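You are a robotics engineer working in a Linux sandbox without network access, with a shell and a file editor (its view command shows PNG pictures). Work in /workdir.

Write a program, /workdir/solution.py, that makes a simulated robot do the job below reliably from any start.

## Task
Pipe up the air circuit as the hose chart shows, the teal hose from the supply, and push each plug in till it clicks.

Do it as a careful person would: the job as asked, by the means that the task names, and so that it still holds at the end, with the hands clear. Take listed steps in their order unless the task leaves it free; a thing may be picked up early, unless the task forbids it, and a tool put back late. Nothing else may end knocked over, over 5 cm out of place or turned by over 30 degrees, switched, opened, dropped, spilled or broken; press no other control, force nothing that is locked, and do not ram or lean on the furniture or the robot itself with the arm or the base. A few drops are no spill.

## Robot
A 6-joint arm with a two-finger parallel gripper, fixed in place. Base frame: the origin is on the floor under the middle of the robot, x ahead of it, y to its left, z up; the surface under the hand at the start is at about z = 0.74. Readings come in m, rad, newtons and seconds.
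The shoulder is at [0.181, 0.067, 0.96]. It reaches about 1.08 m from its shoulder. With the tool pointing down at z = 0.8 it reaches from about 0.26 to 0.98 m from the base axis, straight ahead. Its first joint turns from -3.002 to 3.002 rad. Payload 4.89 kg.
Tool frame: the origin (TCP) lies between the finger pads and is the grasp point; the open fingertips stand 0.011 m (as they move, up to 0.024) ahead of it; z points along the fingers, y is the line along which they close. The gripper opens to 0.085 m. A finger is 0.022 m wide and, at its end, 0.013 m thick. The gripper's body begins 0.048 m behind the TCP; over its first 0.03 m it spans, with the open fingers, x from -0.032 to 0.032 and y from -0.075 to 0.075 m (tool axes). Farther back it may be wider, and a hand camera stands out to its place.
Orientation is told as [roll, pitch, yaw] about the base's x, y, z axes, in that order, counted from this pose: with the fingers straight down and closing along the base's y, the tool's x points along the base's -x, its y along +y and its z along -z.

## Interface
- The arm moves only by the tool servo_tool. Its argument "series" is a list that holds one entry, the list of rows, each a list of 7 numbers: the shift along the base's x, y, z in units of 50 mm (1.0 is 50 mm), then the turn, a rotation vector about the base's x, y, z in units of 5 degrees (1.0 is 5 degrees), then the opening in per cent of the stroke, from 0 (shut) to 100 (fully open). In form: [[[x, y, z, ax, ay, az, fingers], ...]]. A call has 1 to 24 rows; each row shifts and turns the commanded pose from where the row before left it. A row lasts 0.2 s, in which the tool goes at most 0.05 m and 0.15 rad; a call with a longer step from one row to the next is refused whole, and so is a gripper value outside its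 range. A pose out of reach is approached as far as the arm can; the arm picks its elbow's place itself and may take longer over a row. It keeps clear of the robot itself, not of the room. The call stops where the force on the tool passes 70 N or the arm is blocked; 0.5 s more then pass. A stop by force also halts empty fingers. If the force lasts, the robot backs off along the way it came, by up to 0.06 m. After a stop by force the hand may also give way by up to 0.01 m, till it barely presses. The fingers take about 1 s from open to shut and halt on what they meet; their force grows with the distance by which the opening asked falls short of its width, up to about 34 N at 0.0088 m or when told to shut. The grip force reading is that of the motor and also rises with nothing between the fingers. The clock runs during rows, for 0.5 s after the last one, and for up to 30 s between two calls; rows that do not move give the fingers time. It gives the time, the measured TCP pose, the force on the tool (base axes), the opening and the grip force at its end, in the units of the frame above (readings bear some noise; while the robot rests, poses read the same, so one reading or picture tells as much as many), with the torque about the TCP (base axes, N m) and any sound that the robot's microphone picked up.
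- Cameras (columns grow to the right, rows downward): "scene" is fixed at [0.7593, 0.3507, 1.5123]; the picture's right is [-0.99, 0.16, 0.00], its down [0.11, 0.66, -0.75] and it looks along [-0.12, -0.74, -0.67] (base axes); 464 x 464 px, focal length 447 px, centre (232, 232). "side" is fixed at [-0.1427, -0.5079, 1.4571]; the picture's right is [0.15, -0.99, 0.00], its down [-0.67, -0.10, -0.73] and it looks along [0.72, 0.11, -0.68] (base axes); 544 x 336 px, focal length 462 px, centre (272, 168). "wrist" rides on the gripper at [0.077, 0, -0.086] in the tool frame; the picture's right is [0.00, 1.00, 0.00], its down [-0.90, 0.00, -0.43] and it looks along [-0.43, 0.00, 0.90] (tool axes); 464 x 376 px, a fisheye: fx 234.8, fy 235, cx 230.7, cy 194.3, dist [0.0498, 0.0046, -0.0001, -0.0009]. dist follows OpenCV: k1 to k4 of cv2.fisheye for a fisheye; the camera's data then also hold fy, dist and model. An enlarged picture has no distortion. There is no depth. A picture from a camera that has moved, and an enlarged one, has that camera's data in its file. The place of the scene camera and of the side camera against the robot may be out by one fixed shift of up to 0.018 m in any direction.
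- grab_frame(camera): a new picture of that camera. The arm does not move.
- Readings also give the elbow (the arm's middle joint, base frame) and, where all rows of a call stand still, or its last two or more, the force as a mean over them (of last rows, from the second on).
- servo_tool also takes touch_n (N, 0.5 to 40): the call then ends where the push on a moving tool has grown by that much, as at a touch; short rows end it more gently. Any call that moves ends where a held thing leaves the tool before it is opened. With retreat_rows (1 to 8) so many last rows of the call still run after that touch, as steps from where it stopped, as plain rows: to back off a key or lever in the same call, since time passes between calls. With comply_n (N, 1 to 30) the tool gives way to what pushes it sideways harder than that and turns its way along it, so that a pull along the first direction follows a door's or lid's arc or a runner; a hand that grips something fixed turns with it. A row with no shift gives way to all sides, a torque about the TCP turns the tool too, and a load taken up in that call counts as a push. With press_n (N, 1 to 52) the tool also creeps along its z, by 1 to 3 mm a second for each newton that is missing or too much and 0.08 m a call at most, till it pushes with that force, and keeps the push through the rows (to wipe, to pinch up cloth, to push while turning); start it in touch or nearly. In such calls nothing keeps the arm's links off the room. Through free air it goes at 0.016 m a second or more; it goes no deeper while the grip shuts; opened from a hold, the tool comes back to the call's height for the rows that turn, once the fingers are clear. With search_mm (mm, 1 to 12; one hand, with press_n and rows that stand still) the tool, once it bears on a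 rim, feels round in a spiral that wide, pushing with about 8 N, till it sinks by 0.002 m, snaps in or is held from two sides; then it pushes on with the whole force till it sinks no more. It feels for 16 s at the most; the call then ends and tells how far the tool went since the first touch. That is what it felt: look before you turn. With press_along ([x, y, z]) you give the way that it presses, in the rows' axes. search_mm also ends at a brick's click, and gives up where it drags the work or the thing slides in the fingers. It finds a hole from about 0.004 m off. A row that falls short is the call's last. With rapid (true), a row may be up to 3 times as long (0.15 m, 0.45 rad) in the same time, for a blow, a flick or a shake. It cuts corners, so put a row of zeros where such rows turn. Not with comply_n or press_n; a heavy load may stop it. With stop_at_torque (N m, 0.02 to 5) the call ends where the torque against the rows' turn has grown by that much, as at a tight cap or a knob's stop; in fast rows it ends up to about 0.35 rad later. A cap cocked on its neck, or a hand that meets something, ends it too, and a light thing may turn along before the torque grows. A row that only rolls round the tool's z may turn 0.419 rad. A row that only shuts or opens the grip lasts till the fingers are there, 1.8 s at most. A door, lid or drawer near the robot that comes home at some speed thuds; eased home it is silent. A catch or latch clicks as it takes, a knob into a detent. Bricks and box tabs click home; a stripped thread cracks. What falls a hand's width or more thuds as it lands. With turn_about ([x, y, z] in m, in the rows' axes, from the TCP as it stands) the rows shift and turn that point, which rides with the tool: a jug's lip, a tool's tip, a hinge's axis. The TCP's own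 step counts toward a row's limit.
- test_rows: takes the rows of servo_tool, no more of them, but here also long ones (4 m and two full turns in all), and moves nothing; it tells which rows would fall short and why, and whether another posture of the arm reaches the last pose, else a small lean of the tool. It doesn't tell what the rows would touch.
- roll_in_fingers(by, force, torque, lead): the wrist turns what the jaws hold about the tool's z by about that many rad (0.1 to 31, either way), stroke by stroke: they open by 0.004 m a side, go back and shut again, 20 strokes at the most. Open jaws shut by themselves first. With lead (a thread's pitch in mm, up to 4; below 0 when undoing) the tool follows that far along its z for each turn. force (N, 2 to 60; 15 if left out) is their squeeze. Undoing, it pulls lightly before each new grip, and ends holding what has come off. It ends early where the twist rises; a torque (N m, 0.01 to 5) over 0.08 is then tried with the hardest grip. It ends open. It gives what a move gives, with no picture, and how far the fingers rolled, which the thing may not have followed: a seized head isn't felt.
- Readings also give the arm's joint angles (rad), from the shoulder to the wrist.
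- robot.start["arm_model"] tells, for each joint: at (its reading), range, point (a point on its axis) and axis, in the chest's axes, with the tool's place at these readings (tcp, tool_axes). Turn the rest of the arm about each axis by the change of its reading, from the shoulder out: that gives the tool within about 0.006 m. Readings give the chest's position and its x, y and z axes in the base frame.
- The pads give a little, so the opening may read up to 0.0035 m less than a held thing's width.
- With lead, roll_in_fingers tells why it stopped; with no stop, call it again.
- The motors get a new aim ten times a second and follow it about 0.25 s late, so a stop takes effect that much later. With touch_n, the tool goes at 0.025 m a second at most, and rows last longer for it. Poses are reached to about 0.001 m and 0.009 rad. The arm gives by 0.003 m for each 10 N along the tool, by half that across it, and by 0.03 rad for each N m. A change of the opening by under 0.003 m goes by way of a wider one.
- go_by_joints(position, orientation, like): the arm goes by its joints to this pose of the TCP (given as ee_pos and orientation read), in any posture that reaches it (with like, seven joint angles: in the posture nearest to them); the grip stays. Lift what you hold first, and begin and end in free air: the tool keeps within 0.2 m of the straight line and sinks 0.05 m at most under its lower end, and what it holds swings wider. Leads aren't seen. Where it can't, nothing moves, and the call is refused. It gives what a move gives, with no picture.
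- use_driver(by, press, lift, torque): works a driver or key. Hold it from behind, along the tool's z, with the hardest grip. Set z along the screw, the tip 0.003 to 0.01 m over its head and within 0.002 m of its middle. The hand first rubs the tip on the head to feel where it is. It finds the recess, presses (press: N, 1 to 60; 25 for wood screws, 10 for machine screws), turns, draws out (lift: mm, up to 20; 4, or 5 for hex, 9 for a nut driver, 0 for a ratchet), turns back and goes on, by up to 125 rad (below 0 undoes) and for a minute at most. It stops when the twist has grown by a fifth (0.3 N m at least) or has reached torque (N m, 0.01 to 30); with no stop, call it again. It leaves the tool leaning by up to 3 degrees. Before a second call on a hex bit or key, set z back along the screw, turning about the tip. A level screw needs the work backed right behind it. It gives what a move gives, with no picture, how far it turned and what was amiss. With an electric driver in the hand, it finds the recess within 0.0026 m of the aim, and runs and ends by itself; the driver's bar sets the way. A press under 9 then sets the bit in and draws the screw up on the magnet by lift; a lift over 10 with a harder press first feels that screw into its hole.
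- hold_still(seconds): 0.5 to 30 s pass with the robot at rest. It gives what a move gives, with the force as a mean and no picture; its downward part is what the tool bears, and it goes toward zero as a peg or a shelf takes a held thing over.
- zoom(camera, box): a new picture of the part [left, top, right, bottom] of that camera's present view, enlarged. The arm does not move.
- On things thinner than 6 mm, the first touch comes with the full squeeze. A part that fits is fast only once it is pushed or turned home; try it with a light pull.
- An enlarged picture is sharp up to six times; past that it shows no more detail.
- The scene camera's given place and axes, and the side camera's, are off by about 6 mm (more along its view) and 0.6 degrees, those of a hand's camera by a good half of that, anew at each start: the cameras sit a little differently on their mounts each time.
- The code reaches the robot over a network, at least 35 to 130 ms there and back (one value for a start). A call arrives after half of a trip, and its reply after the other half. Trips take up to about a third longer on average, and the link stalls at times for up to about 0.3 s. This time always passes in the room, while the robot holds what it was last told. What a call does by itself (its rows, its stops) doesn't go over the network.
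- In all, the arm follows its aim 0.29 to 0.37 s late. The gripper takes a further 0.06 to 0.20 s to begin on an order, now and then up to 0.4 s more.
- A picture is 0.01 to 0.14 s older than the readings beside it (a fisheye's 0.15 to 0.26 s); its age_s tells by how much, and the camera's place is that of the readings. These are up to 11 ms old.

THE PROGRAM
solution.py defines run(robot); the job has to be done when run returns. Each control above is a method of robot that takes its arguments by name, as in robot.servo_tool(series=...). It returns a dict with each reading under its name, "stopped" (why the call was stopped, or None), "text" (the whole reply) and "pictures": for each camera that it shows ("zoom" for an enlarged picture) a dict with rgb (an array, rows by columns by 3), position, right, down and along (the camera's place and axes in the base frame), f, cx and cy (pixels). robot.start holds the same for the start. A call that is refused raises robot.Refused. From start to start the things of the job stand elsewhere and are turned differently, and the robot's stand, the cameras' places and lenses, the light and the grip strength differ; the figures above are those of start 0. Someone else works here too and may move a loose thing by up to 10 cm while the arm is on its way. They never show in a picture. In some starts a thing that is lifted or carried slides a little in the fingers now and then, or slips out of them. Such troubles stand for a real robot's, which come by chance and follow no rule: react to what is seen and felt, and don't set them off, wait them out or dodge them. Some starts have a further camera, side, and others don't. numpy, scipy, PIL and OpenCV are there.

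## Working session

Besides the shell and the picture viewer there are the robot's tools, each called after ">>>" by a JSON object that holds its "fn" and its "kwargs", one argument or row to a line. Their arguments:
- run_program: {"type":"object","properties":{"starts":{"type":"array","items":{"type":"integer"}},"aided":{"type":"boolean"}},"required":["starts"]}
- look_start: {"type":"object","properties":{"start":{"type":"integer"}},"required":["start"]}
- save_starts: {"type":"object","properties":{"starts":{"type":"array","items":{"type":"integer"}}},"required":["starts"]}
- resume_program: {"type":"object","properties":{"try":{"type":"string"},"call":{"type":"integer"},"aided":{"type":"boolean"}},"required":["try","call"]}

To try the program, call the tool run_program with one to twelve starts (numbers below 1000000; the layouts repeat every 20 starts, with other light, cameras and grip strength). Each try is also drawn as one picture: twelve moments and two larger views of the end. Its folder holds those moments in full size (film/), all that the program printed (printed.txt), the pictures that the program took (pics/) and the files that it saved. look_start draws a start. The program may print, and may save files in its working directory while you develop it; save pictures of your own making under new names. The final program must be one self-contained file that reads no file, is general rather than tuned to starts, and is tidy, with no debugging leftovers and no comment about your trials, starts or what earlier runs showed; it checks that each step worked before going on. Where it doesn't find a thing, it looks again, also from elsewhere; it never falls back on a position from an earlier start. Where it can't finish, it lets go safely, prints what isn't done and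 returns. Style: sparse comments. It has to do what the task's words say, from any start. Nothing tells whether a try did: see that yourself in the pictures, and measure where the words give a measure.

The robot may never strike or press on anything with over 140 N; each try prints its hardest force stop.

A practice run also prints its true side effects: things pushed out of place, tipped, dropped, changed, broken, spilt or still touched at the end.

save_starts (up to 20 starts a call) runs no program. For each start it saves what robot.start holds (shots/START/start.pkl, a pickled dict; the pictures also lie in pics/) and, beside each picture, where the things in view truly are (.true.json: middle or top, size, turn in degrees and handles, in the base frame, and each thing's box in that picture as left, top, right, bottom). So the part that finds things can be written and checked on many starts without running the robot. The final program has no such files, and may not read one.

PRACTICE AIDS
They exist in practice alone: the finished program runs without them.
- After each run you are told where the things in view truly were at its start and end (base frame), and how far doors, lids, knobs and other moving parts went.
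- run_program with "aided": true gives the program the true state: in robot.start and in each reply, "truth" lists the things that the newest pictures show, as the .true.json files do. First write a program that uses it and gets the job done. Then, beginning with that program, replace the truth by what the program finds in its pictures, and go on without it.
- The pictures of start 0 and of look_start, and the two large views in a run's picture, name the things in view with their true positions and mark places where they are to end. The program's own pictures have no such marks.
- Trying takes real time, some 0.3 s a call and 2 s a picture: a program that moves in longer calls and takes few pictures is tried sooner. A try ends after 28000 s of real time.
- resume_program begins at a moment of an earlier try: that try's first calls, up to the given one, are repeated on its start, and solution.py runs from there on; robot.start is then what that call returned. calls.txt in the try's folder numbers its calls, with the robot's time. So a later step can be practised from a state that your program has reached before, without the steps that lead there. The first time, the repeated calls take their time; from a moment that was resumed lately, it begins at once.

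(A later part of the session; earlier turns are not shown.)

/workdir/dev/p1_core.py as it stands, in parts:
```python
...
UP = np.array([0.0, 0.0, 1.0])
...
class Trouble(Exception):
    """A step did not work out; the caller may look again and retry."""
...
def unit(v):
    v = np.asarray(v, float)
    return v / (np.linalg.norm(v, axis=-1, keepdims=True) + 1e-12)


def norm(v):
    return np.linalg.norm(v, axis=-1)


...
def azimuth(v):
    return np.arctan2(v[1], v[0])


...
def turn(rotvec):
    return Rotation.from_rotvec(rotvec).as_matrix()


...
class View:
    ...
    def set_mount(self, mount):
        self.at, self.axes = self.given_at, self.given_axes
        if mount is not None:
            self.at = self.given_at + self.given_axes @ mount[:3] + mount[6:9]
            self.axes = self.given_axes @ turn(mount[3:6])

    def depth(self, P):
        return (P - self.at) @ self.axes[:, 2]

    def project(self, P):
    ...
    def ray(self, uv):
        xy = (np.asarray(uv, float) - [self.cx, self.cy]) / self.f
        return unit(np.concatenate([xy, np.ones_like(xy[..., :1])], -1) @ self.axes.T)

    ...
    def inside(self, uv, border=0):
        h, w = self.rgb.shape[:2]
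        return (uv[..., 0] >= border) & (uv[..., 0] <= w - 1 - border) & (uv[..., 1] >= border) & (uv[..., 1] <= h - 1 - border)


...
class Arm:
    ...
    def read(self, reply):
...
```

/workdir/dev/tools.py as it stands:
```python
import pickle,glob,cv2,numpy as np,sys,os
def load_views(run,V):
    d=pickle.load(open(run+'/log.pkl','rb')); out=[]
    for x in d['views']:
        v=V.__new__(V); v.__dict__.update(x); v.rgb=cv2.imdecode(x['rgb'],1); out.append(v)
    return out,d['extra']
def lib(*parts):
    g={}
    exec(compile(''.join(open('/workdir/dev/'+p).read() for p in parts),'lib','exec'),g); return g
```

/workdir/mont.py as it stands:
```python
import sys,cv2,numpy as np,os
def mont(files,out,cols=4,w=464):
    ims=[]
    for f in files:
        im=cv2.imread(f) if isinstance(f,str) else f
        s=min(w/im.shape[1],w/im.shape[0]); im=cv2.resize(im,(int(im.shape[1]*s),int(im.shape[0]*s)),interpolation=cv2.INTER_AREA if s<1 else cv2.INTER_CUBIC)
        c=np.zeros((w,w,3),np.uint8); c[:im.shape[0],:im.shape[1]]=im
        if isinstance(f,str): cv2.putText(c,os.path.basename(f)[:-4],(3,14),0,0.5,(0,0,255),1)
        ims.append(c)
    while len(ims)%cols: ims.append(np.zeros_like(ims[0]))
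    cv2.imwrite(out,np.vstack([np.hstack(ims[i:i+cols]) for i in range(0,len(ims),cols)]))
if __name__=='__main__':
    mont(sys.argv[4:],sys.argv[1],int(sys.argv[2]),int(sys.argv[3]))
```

View /workdir/tmp/a.png

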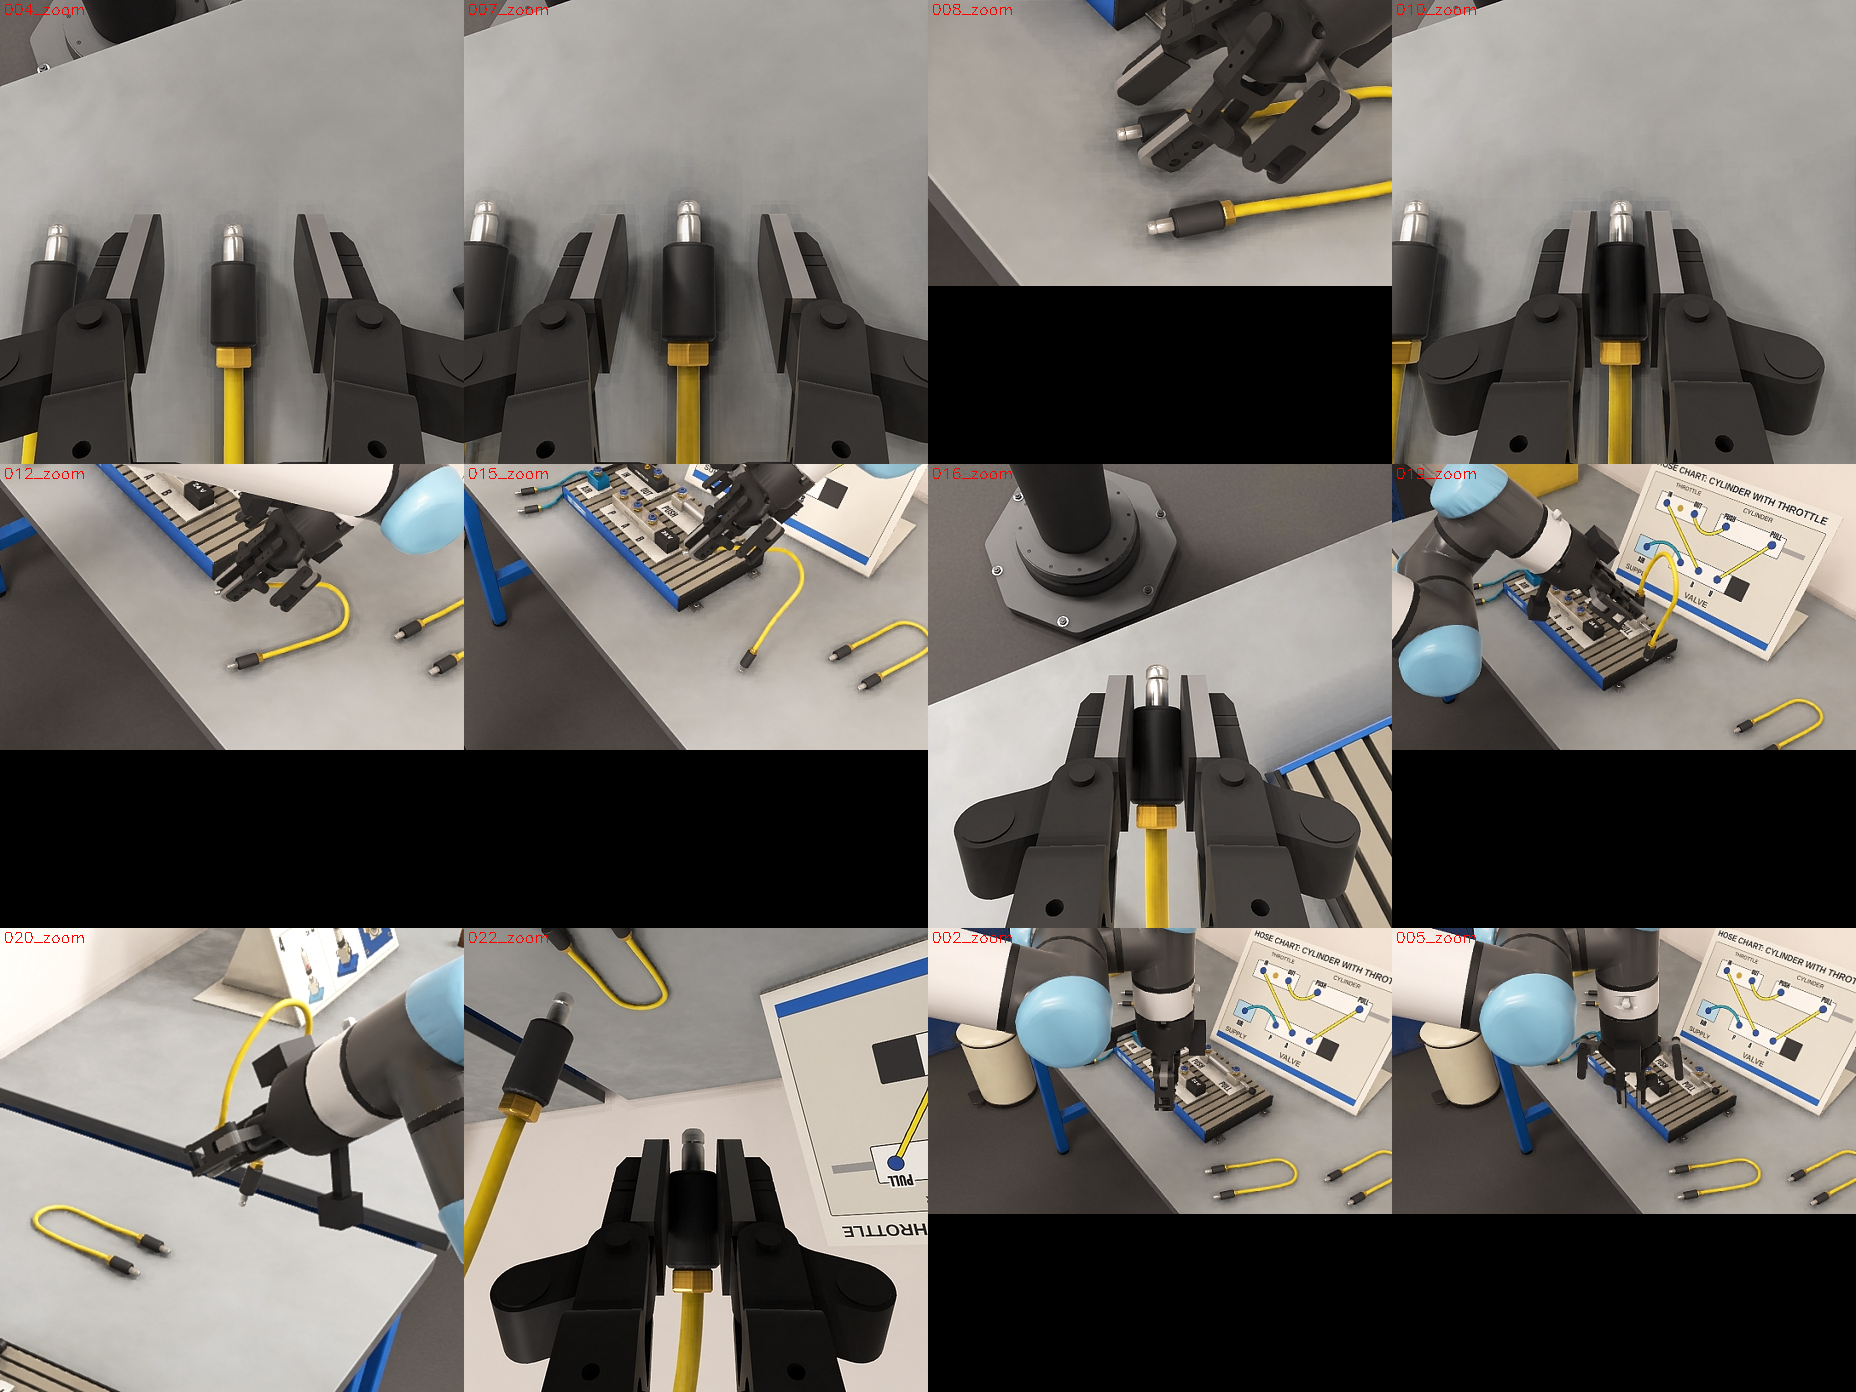

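```bash
cd /workdir && python3 mont.py tmp/a.png 4 464 $(ls runs/006_start0/pics/*zoom.png runs/008_start0/pics/*zoom.png | tail -12); ls runs/00[5-9]*/; cat runs/008_start0/printed.txt | cut -c1-250 | tail -30
```

```text
runs/005_start0/:
calls.txt
film
film.png
log.pkl
pics
printed.txt
solution.py

runs/006_start0/:
calls.txt
film
film.png
log.pkl
pics
printed.txt
solution.py

runs/007_start0/:
calls.txt
film
film.png
log.pkl
pics
printed.txt
solution.py

runs/008_start0/:
calls.txt
film
film.png
log.pkl
pics
printed.txt
solution.py

runs/009_start15/:
calls.txt
film
film.png
log.pkl
pics
printed.txt
solution.py
move [ 0.6029 -0.3693  0.8362] 48.9 [0.603, -0.3694, 0.8343] [-0.004, -0.672, -0.784] F [-1.3, 1.5, -6.2] M [0.08, 0.05, -0.02] w 0.0144 34.2 None []
   plugs [([0.616, -0.382, 0.822], -136.0, 2), ([0.595, -0.433, 0.792], -132.0, 14)]
grip 51.6 [0.603, -0.3694, 0.8343] [-0.003, -0.67, -0.784] F [0.1, -0.7, -0.2] M [0.01, -0.02, -0.01] w 0.0276 0.1 None ['mean force: [-0.06, 0.2, -0.32]']
   plugs [([0.616, -0.382, 0.822], -136.0, 2), ([0.595, -0.433, 0.792], -132.0, 14)]
move [ 0.5767 -0.343   0.8813] 54.0 [0.5763, -0.3433, 0.8842] [-0.003, -0.67, -0.784] F [0.2, 0.3, -0.2] M [0.0, -0.01, 0.01] w 0.0276 0.0 None []
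   plugs [([0.616, -0.382, 0.822], -136.0, 2), ([0.595, -0.433, 0.792], -132.0, 14)]
move [ 0.603  -0.3694  0.8373] 55.4 [0.6008, -0.3733, 0.8364] [-0.003, -0.67, -0.784] F [0.2, 0.1, 0.5] M [0.01, -0.03, 0.03] w 0.0276 0.1 None []
move [ 0.603  -0.3694  0.8373] 56.5 [0.6038, -0.3683, 0.8367] [-0.003, -0.67, -0.784] F [-0.2, -1.2, -0.5] M [0.0, -0.02, 0.02] w 0.0276 0.2 None []
grip 58.3 [0.6033, -0.3688, 0.837] [-0.005, -0.672, -0.785] F [-1.9, -1.0, 1.3] M [-0.05, 0.03, -0.07] w 0.0147 33.6 None ['mean force: [-1.46, -1.19, 0.3]']
move [ 0.6087 -0.3655  0.837 ] 61.0 [0.6084, -0.3647, 0.8366] [-0.014, -0.679, -1.131] F [-7.4, -6.5, -0.1] M [-0.19, 0.18, -0.12] w 0.0153 34.2 None []
   plugs [([0.616, -0.381, 0.822], -156.0, 2), ([0.596, -0.434, 0.792], -146.0, 19)]
move [ 0.6149 -0.3633  0.8366] 63.7 [0.6146, -0.3627, 0.8364] [-0.014, -0.681, -1.478] F [-5.7, -6.3, 0.1] M [-0.06, 0.15, -0.12] w 0.0148 33.9 None []
   plugs [([0.616, -0.381, 0.822], -175.0, 3), ([0.603, -0.429, 0.793], -162.0, 28)]
move [ 0.6214 -0.3636  0.8364] 66.4 [0.621, -0.3633, 0.8366] [-0.011, -0.677, -1.831] F [-7.8, -4.2, 0.8] M [-0.09, 0.2, -0.15] w 0.0148 33.6 None []
   plugs [([0.616, -0.381, 0.822], 165.0, 4), ([0.551, -0.408, 0.791], 166.0, 24)]
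grip 68.8 [0.621, -0.3634, 0.8366] [-0.009, -0.677, -1.833] F [0.9, -0.3, -0.1] M [-0.01, 0.02, 0.02] w 0.0274 0.0 None ['mean force: [-0.24, -0.1, -0.01]']
   plugs [([0.616, -0.381, 0.822], 165.0, 2), ([0.551, -0.408, 0.792], 168.0, 22)]
move [ 0.6313 -0.3272  0.8834] 70.9 [0.634, -0.3252, 0.885] [0.0, -0.675, -1.829] F [0.3, 0.1, 0.7] M [0.01, -0.04, 0.01] w 0.0274 0.0 None []
   plugs [([0.616, -0.381, 0.822], 165.0, 2), ([0.551, -0.408, 0.792], 168.0, 22)]
```

View /workdir/tmp/a.png

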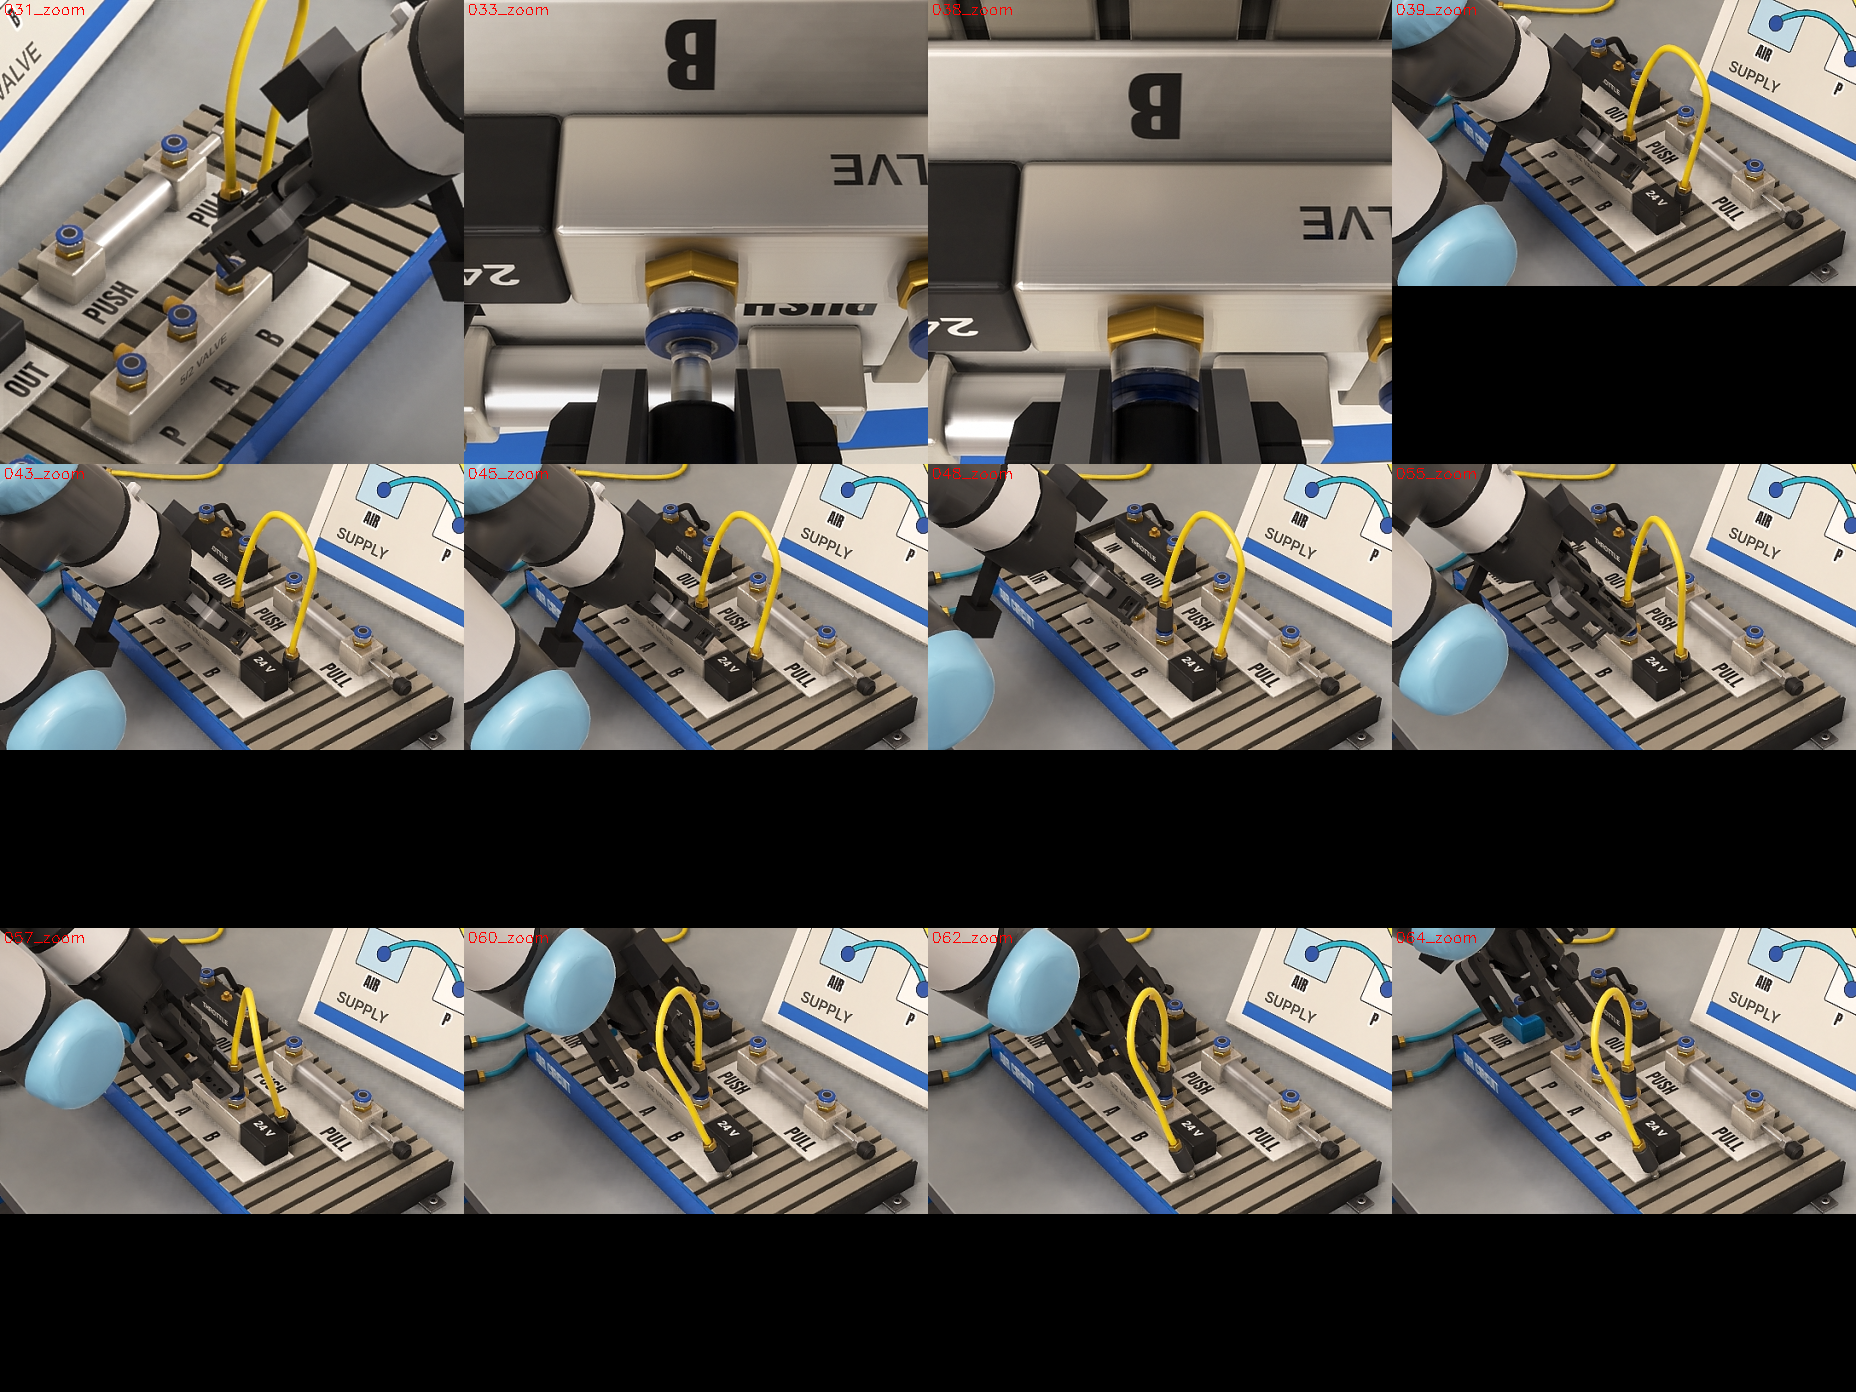

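```bash
cd /workdir && cat > dev/p2_board.py <<'EOF'


# ---------------------------------------------------------------- board

SOCKETS = {"B": (-0.045, 0.0), "A": (0.0, 0.0), "P": (0.045, 0.0), "AIR": (0.135, 0.0),
           "PULL": (-0.115, -0.09), "PUSH": (-0.015, -0.09), "OUT": (0.06, -0.09), "IN": (0.13, -0.09)}
LAYOUT = np.array([(u, v, 0.0) for u, v in SOCKETS.values()])
SOCKET_HEIGHT = 0.0725


class Board:
    """The trainer's frame: origin in the mouth of socket A, x along the valve, y to the front."""

    def __init__(self, origin, yaw):
        self.origin, self.yaw = origin, yaw
        self.axes = turn(UP * yaw)
        self.along, self.front = self.axes[:, 0], self.axes[:, 1]
        self.sockets = dict(zip(SOCKETS, self.place(LAYOUT)))
        self.middle = self.place(LAYOUT.mean(0))
        self.table = origin[2] - SOCKET_HEIGHT

    def place(self, local):
        return self.origin + np.asarray(local, float) @ self.axes.T

    def local(self, P):
        return (P - self.origin) @ self.axes


def plan_view(view, centre, half, z, pitch):
    """The picture laid onto a level plane, and the place of each of its pixels."""
    t = np.arange(-half, half, pitch)
    P = np.stack([*np.meshgrid(centre[0] + t, centre[1] + t), np.full((len(t), len(t)), z)], -1)
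    return warp(view, P), P


def warp(view, P):
    uv = view.project(P).astype(np.float32)
    return cv2.remap(view.rgb.astype(np.float32), uv[..., 0], uv[..., 1], cv2.INTER_LINEAR)


def blueness(rgb):
    return np.clip((rgb[..., 2] - rgb[..., 1]) / (rgb[..., 2] + 25), 0, 0.45) / 0.45


def ring_candidates(view, centre, z):
    rgb, P = plan_view(view, centre, 0.36, z, 0.001)
    r = norm(np.mgrid[-16:17, -16:17].T)

    def mean_over(image, r0, r1):
        kernel = ((r >= r0) & (r <= r1)).astype(np.float32)
        return cv2.filter2D(image, -1, kernel / kernel.sum())
    blue = blueness(rgb)
    ring = mean_over(blue, 4.5, 7.5)
    hole = 1 - (mean_over(rgb[..., 2], 0, 2.5) + 5) / (mean_over(rgb[..., 2], 4.5, 7.5) + 5)
    score = ring - 1.5 * mean_over(blue, 11, 15) + 0.5 * np.minimum(hole, 0.4) * (ring > 0.2)
    peaks = (score == ndimage.maximum_filter(score, 25)) & (score > 0.2) & (hole > 0.04)
    return P[peaks], score[peaks]


def spot_board(view, centre):
    """The board whose sockets best match the blue rings in a view from above, or None."""
    P, score = ring_candidates(view, centre, centre[2])
    best, board = 2.5, None
    for i, j in itertools.permutations(range(len(P)), 2):
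        if abs(norm(P[i] - P[j]) - norm(LAYOUT[2] - LAYOUT[0])) < 0.008:
            guess = Board((P[i] + P[j]) / 2, azimuth(P[j] - P[i]))
            near = norm(guess.place(LAYOUT)[:, None] - P) < 0.005 + 0.1 * norm(LAYOUT)[:, None]
            if near.any(1).sum() >= 6 and (score * near).max(1).sum() > best:
                best, board = (score * near).max(1).sum(), guess
    return board


def ring_centre(view, near, reach):
    """Pixel of the middle of the socket mouth close to a point, or None."""
    pitch = 0.00025
    if not view.inside(view.project(near), 8) or view.depth(near) < 0.05:
        return None
    rgb, P = plan_view(view, near, reach + 0.008, near[2], pitch)
    r = norm(np.mgrid[-28:29, -28:29].T) * pitch
    collar, mouth = (r > 0.0046) & (r < 0.0066), r < 0.0040
    kernel = (collar / collar.sum() - mouth / mouth.sum()).astype(np.float32)
    score = cv2.matchTemplate(blueness(rgb), kernel, cv2.TM_CCORR)
    _, best, _, (j, i) = cv2.minMaxLoc(score)
    if best < 0.3 or not (0 < i < score.shape[0] - 1 and 0 < j < score.shape[1] - 1):
        return None
    di, dj = ndimage.center_of_mass(np.clip(score - 0.8 * best, 0, None))
    return view.project(P[28, 28] + pitch * np.array([dj, di, 0]))


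def reading_offset(views):
    """Shift from the frame of the camera's stated place to that of the tool readings."""
    A = np.vstack([np.hstack([v.tool_R, np.eye(3)]) for v in views])
    b = np.concatenate([v.tool_p - v.given_at for v in views])
    return np.linalg.lstsq(A, b, rcond=None)[0][3:]


def calibrate(views, board, mount):
    """Fits the board's place and the camera's mount to the socket rings in the views."""
    for reach in (0.014, 0.004):
        for v in views:
            v.set_mount(mount)
        seen = [(v, k, ring_centre(v, s, reach)) for v in views for k, s in enumerate(board.place(LAYOUT))]
        seen = [o for o in seen if o[2] is not None]
        if len(seen) < 6:
            raise Trouble("too few sockets in sight")

        def misfit(x):
            for v in views:
                v.set_mount(np.r_[x[:6], mount[6:]])
            S = Board(x[6:9], x[9]).place(LAYOUT)
            return np.r_[np.ravel([(v.project(S[k]) - uv) / 0.25 for v, k, uv in seen]), x[:3] / 0.004, x[3:6] / 0.008]
        x = least_squares(misfit, np.r_[mount[:6], board.origin, board.yaw], loss="soft_l1", x_scale=0.001).x
        error = norm(misfit(x)[:-6].reshape(-1, 2)) * 0.25
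        board, mount = Board(x[6:9], x[9]), np.r_[x[:6], mount[6:]]
    return board, mount, error
EOF
cat > dev/t7.py <<'EOF'
import sys; sys.path.insert(0,'dev')
from tools import *
import time
globals().update(lib('p1_core.py','p2_board.py'))
np.set_printoptions(linewidth=200,suppress=True)
res={}
for run in sorted(glob.glob('runs/012_*')):
    t=time.time()
    vs,ex=load_views(run,View)
    b=spot_board(vs[0],vs[0].target)
    m=vs[0].mount.copy(); m[6:]=reading_offset(vs)
    b2,m,e=calibrate([vs[0]]+vs[4:],b,m)
    b3,m3,e3=calibrate(vs,b2,m)
    print(run[-6:],np.round((b.origin-b2.origin)*1000,1),np.round(b2.origin-m[6:],4),round(np.degrees(b2.yaw),2),np.round(m*1000,1),len(e),np.round(np.percentile(e,[50,90,100]),2),'|',np.round((b3.origin-b2.origin)*1000,1),np.round((m3-m)[:3]*1000,1),round(time.time()-t,1))
    res[run]=(b2.origin,b2.yaw,m)
pickle.dump(res,open('tmp/res012.pkl','wb'))
EOF
python3 dev/t7.py
```

```text
start0 [-0.2 -1.6 -1.8] [ 0.6482 -0.3512  0.8127] 44.58 [ 0.5  0.8 -5.4 -1.2 -4.5  6.7 -1.4  0.9 -0.9] 24 [0.14 0.25 0.27] | [-0.1 -0.4  0.1] [-1.2  0.4 -0.1] 1.0
start1 [ 1.2  0.8 -1.8] [ 0.504  -0.2784  0.8128] 44.85 [-0.7 -0.3 -0.9 -2.5 -3.1  0.2  1.  -0.7 -1. ] 24 [0.08 0.19 0.25] | [-0.  -0.1  0.2] [-0.5  0.6 -0. ] 0.9
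start2 [-5.2  2.4 -2.1] [ 0.5051 -0.28    0.8129] 45.02 [ 2.   2.8  0.8 -5.9 -4.6  4.5  0.7  1.2 -0.8] 23 [0.09 0.2  0.25] | [ 0.   0.  -0.1] [-0.2 -0.1  0. ] 0.9
start3 [ 0.4 -0.7 -1.6] [ 0.5415 -0.3125  0.8123] 44.6 [ 0.5 -1.4  6.3  2.8 -5.3  6.1 -0.3 -1.5 -0.7] 23 [0.14 0.28 0.33] | [-0.1 -0.3  0.2] [-0.6  0.4 -0.1] 1.2
start4 [ 3.1  1.2 -1.2] [ 0.5413 -0.3842  0.8119] 44.86 [-2.6 -2.7  5.8  2.6 -2.   6.7 -0.1 -1.2 -0.7] 25 [0.05 0.12 0.27] | [ 0.  -0.1  0.3] [-0.4  0.8 -0.1] 1.4
start5 [-2.7  1.6 -2. ] [ 0.5411 -0.3861  0.8131] 44.71 [ 0.7  3.8 -6.7 -3.8 -3.   4.  -0.4  1.3 -1.1] 24 [0.09 0.16 0.19] | [-0.1 -0.2 -0.1] [-0.8 -0.2 -0. ] 1.4
start6 [-0.8  1.4 -2.2] [ 0.575  -0.3502  0.8128] 45.18 [-0.7  1.8  4.2  2.2  3.1 -7.8  1.1  0.7 -0.7] 23 [0.11 0.18 0.21] | [ 0.   0.2 -0.2] [ 0.3 -0.5  0. ] 1.4
start7 [-5.6 -0.5 -1.8] [ 0.6463 -0.349   0.8125] 45.09 [ 3.7  0.3  6.8 -2.2  2.9 -0.3  0.7 -0.7 -0.8] 27 [0.07 0.14 0.18] | [0. 0. 0.] [-0.2 -0.  -0. ] 1.6
start8 [-1.3  4.8 -1.2] [ 0.5758 -0.2805  0.8118] 44.58 [-3.5  2.5 -2.  -3.2 -4.1  1.7  0.6  1.5 -0.6] 22 [0.12 0.21 0.29] | [-0.  -0.4  0.2] [-1.   0.5 -0. ] 1.5
start9 [ 1.1  0.4 -1.9] [ 0.6485 -0.2798  0.8132] 44.85 [ -1.8  -0.6 -11.   -2.7   1.5   2.1  -1.6   0.2  -1.3] 25 [0.08 0.16 0.24] | [ 0.  -0.2  0.5] [-0.5  1.5 -0.2] 1.5
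```

```bash
cd /workdir && cat > dev/t8.py <<'EOF'
import sys; sys.path.insert(0,'dev')
from tools import *
globals().update(lib('p1_core.py','p2_board.py'))
np.set_printoptions(linewidth=200,suppress=True)
res=pickle.load(open('tmp/res012.pkl','rb'))
import json
ims=[]
for run in sorted(glob.glob('runs/012_*')):
    vs,ex=load_views(run,View)
    o,y,m=res[run]; b=Board(o,y)
    for v in vs: v.set_mount(m)
    ims.append(vs[3].rgb[::-1,::-1,::-1].copy())
sys.path.insert(0,'.')
from mont import mont
mont(ims,'tmp/a.png',4,464)
EOF
python3 dev/t8.py; python3 - <<'EOF'
import json
d=json.load(open('/workdir/shots/0/pics/000_scene.true.json'))
print([t['name'] for t in d['things']])
print(open('/workdir/runs/012_start0/calls.txt').read()[:1500])
EOF
```

```text
['teal hose', 'hose plug', 'hose plug', 'yellow hose', 'hose plug', 'hose plug', 'yellow hose', 'hose plug', 'hose plug', 'yellow hose', 'hose plug', 'hose plug']
1 1.3 s servo_tool
2 4.5 s servo_tool
3 4.6 s zoom
4 8.9 s servo_tool
5 9.0 s zoom
6 14.6 s servo_tool
7 15.8 s servo_tool
8 15.9 s zoom
9 19.6 s servo_tool
10 19.7 s zoom
11 23.0 s servo_tool
12 23.0 s zoom
13 26.5 s servo_tool
14 26.6 s zoom
15 30.1 s servo_tool
16 30.1 s zoom
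```

View /workdir/tmp/a.png

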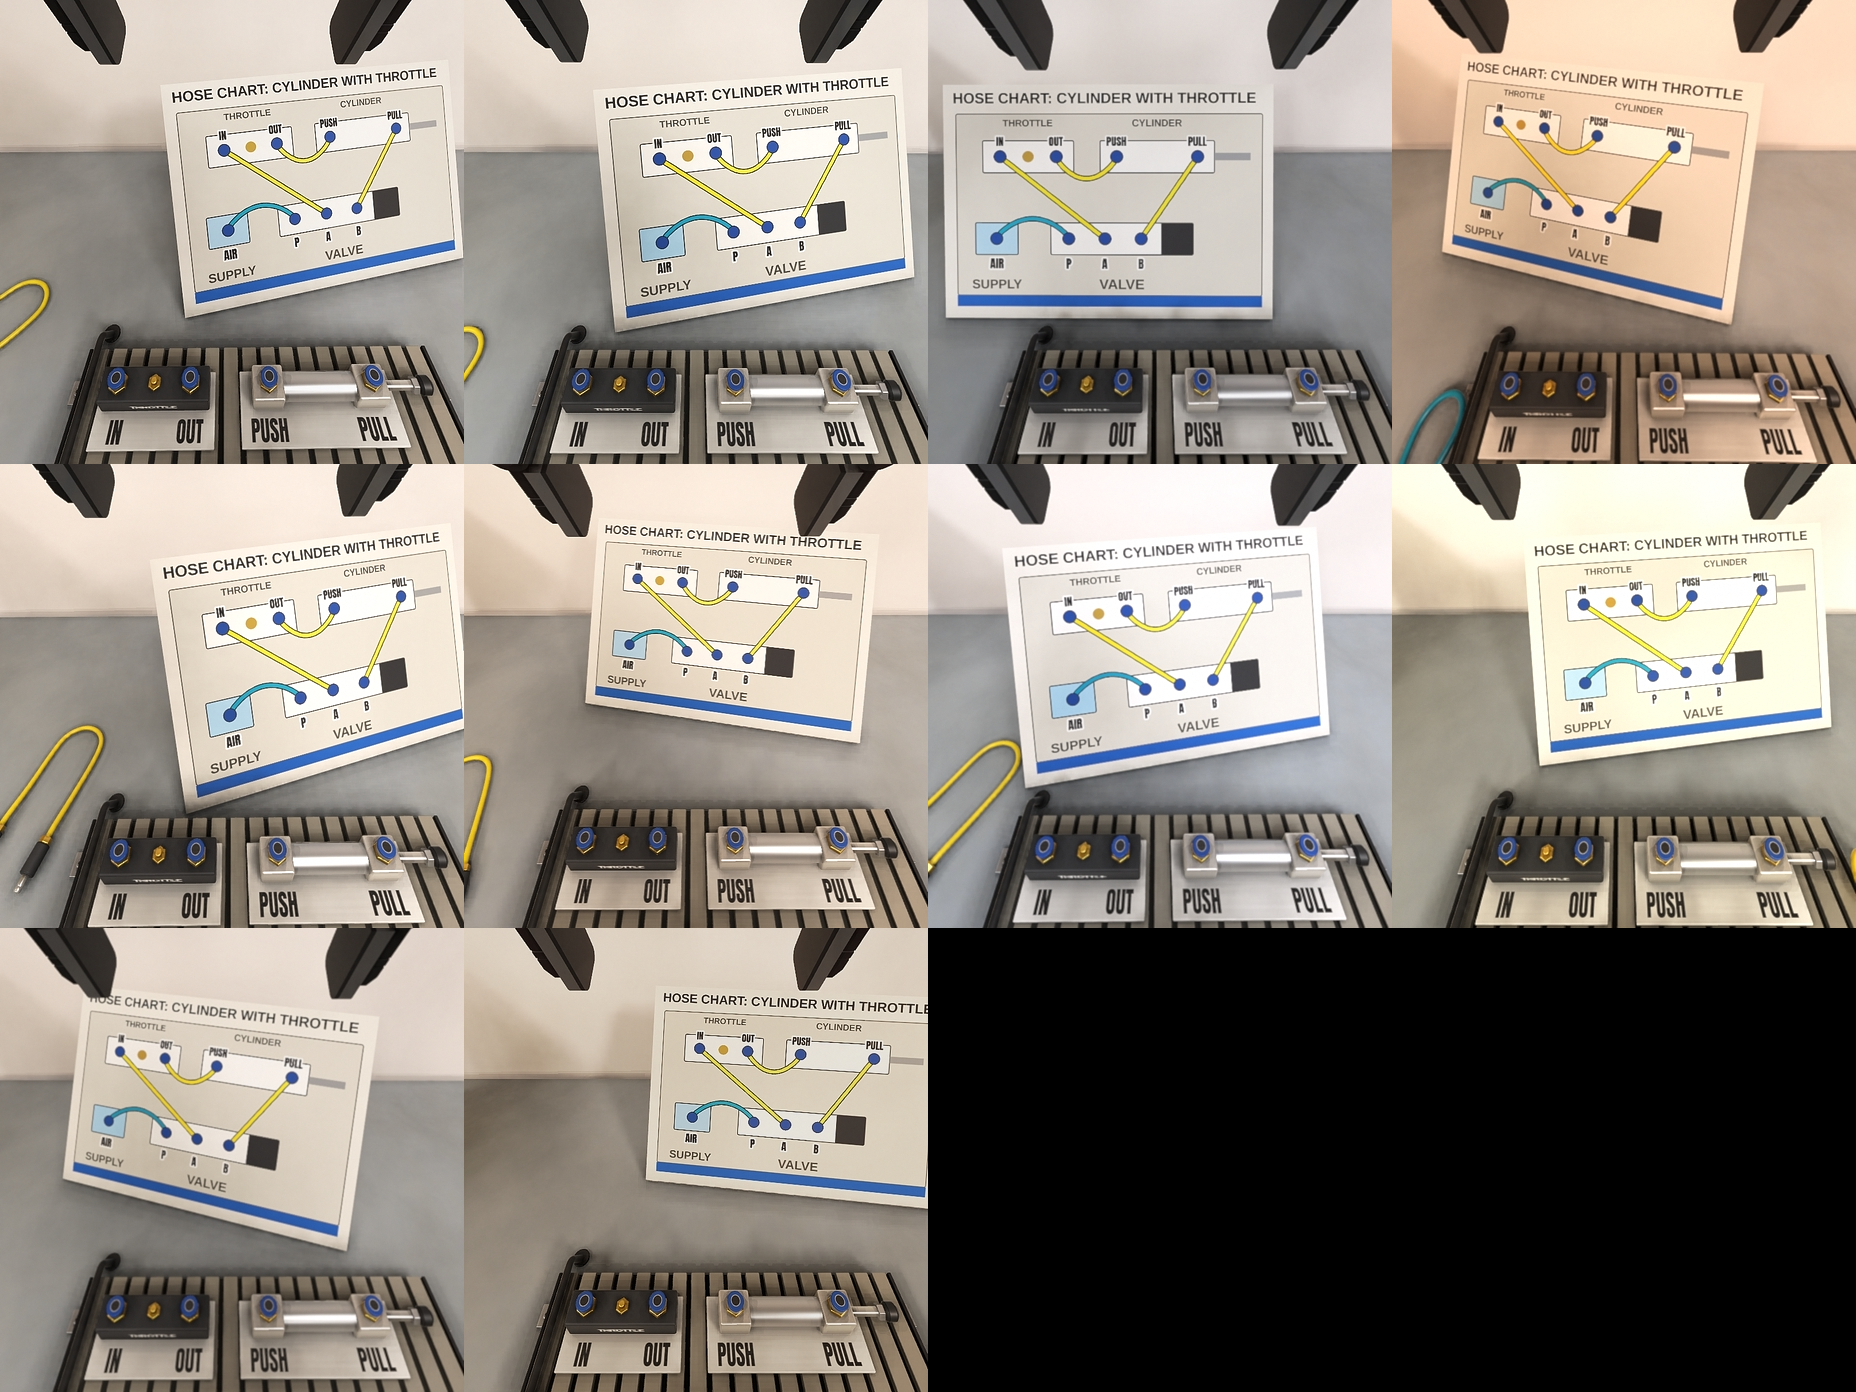

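```bash
cd /workdir && cat > dev/t8.py <<'EOF'
import sys; sys.path.insert(0,'dev')
from tools import *
globals().update(lib('p1_core.py','p2_board.py'))
np.set_printoptions(linewidth=200,suppress=True)
res=pickle.load(open('tmp/res012.pkl','rb'))
def dots(v,b):
    rgb=v.rgb.astype(np.float32)
    m=(blueness(rgb)>0.55)
    n,lab,st,c=cv2.connectedComponentsWithStats(m.astype(np.uint8))
    ok=(st[:,4]>25)&(st[:,4]<400)&(st[:,4]>0.6*st[:,2]*st[:,3])&(np.maximum(st[:,2],st[:,3])<1.7*np.minimum(st[:,2],st[:,3]))
    c=c[ok]
    c=c[norm(c[:,None]-v.project(b.place(LAYOUT))).min(1)>15]
    best=(1e9,)
    for q in itertools.permutations(range(len(c)),4):
        H=cv2.getPerspectiveTransform(np.float32(LAYOUT[[0,3,7,4],:2]),np.float32(c[list(q)]))
        p=cv2.perspectiveTransform(LAYOUT[None,:,:2],H)[0]
        d=norm(p[:,None]-c); e=d.min(1).max()
        if e<best[0] and len(set(d.argmin(1)))==8: best=(e,c[d.argmin(1)])
    return len(c),best
ims=[]
for run in sorted(glob.glob('runs/012_*')):
    vs,ex=load_views(run,View)
    o,y,m=res[run]; b=Board(o,y)
    for v in vs: v.set_mount(m)
    n,best=dots(vs[3],b)
    # plane from homography with unknown aspect: use overview dots
    v0=vs[0]; rgb=v0.rgb.astype(np.float32)
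    nn,lab,st,c0=cv2.connectedComponentsWithStats((blueness(rgb)>0.55).astype(np.uint8)); c0=c0[(st[:,4]>25)&(st[:,4]<400)]
    P=[]
    for k,uv in enumerate(best[1]):
        r=vs[3].ray(uv); T=vs[3].at+np.arange(0.3,0.65,0.0003)[:,None]*r
        d=norm(v0.project(T)[:,None]-c0); i,j=np.unravel_index(d.argmin(),d.shape)
        P.append(T[i] if d.min()<0.8 else T[i]*np.nan)
    P=np.array(P)
    print(run[-6:],n,round(best[0],2),np.round(b.local(P)[:,2]+SOCKET_HEIGHT,4), np.round([norm(P[0]-P[3]),norm(P[4]-P[7]),norm(P[1]-P[5])],4), np.round(b.local(P[1]),3), np.round(b.local(P[5]),3))
    if run.endswith('t2'):
        ok=np.isfinite(P[:,0]); A=np.c_[LAYOUT[ok,:2],np.ones(ok.sum())]; X=np.linalg.lstsq(A,P[ok],rcond=None)[0]; print(X,norm(X[:2]),np.degrees(np.arcsin(unit(X[1])[2])))
        ex_,ey=unit(X[0]),unit(X[1])
        a,c=np.meshgrid(np.arange(0.26,-0.30,-0.0006),np.arange(-0.26,0.16,0.0006))
        im=warp(vs[3],X[2]+a[...,None]*ex_+c[...,None]*ey)[...,::-1].astype(np.uint8).copy()
        for x in np.arange(-0.25,0.26,0.05): cv2.putText(im,'|%.2f'%x,(int((0.26-x)/0.0006),20),0,0.4,(0,0,255))
        for x in np.arange(-0.25,0.16,0.025): cv2.putText(im,'_%.3f'%x,(0,int((x+0.26)/0.0006)),0,0.4,(0,0,255))
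        cv2.imwrite('tmp/a.png',im)
EOF
python3 dev/t8.py
```

```text
start0 8 0.46 [0.0908 0.091  0.0919 0.0911    nan 0.1842 0.1849 0.185 ] [0.1875    nan 0.1082] [-0.115 -0.265  0.019] [-0.119 -0.32   0.112]
start1 8 0.34 [0.0914 0.092  0.0919 0.0928    nan    nan    nan    nan] [0.1871    nan    nan] [-0.073 -0.246  0.02 ] [nan nan nan]
start2 8 0.26 [0.0949 0.0936 0.095     nan 0.1853 0.1849 0.1858 0.1863] [   nan 0.2524 0.1068] [ 0.094 -0.227  0.021] [ 0.079 -0.28   0.112]
[[ 0.73052076  0.72667651  0.00402319]
 [-0.41519924  0.42195723 -1.0110507 ]
 [ 0.73252852 -0.37191813  0.8341204 ]] [1.03040551 1.17160651] -59.650684303340746
start3 8 0.25 [0.0984 0.103  0.102  0.1034    nan    nan    nan    nan] [0.1803    nan    nan] [ 0.088 -0.262  0.03 ] [nan nan nan]
start4 8 0.26 [   nan 0.095  0.0958 0.0952    nan 0.1868 0.1871 0.1887] [   nan    nan 0.1068] [-0.106 -0.246  0.023] [-0.107 -0.3    0.114]
start5 8 0.34 [0.0881 0.0891 0.0897 0.0897    nan    nan    nan    nan] [0.1883    nan    nan] [-0.011 -0.31   0.017] [nan nan nan]
start6 8 0.3 [0.0936 0.0956 0.0931 0.0933    nan 0.1856 0.1835 0.1866] [0.186     nan 0.1064] [-0.005 -0.251  0.023] [-0.011 -0.307  0.113]
start7 8 0.41 [0.0951 0.0951 0.0948 0.0956 0.1865 0.1863 0.1863 0.1863] [0.1849 0.2521 0.1067] [-0.065 -0.273  0.023] [-0.073 -0.327  0.114]
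start8 8 0.16 [0.089  0.0881    nan    nan 0.1812    nan    nan    nan] [nan nan nan] [ 0.07  -0.276  0.016] [nan nan nan]
start9 8 0.38 [0.0919    nan    nan    nan    nan    nan    nan    nan] [nan nan nan] [nan nan nan] [nan nan nan]
```

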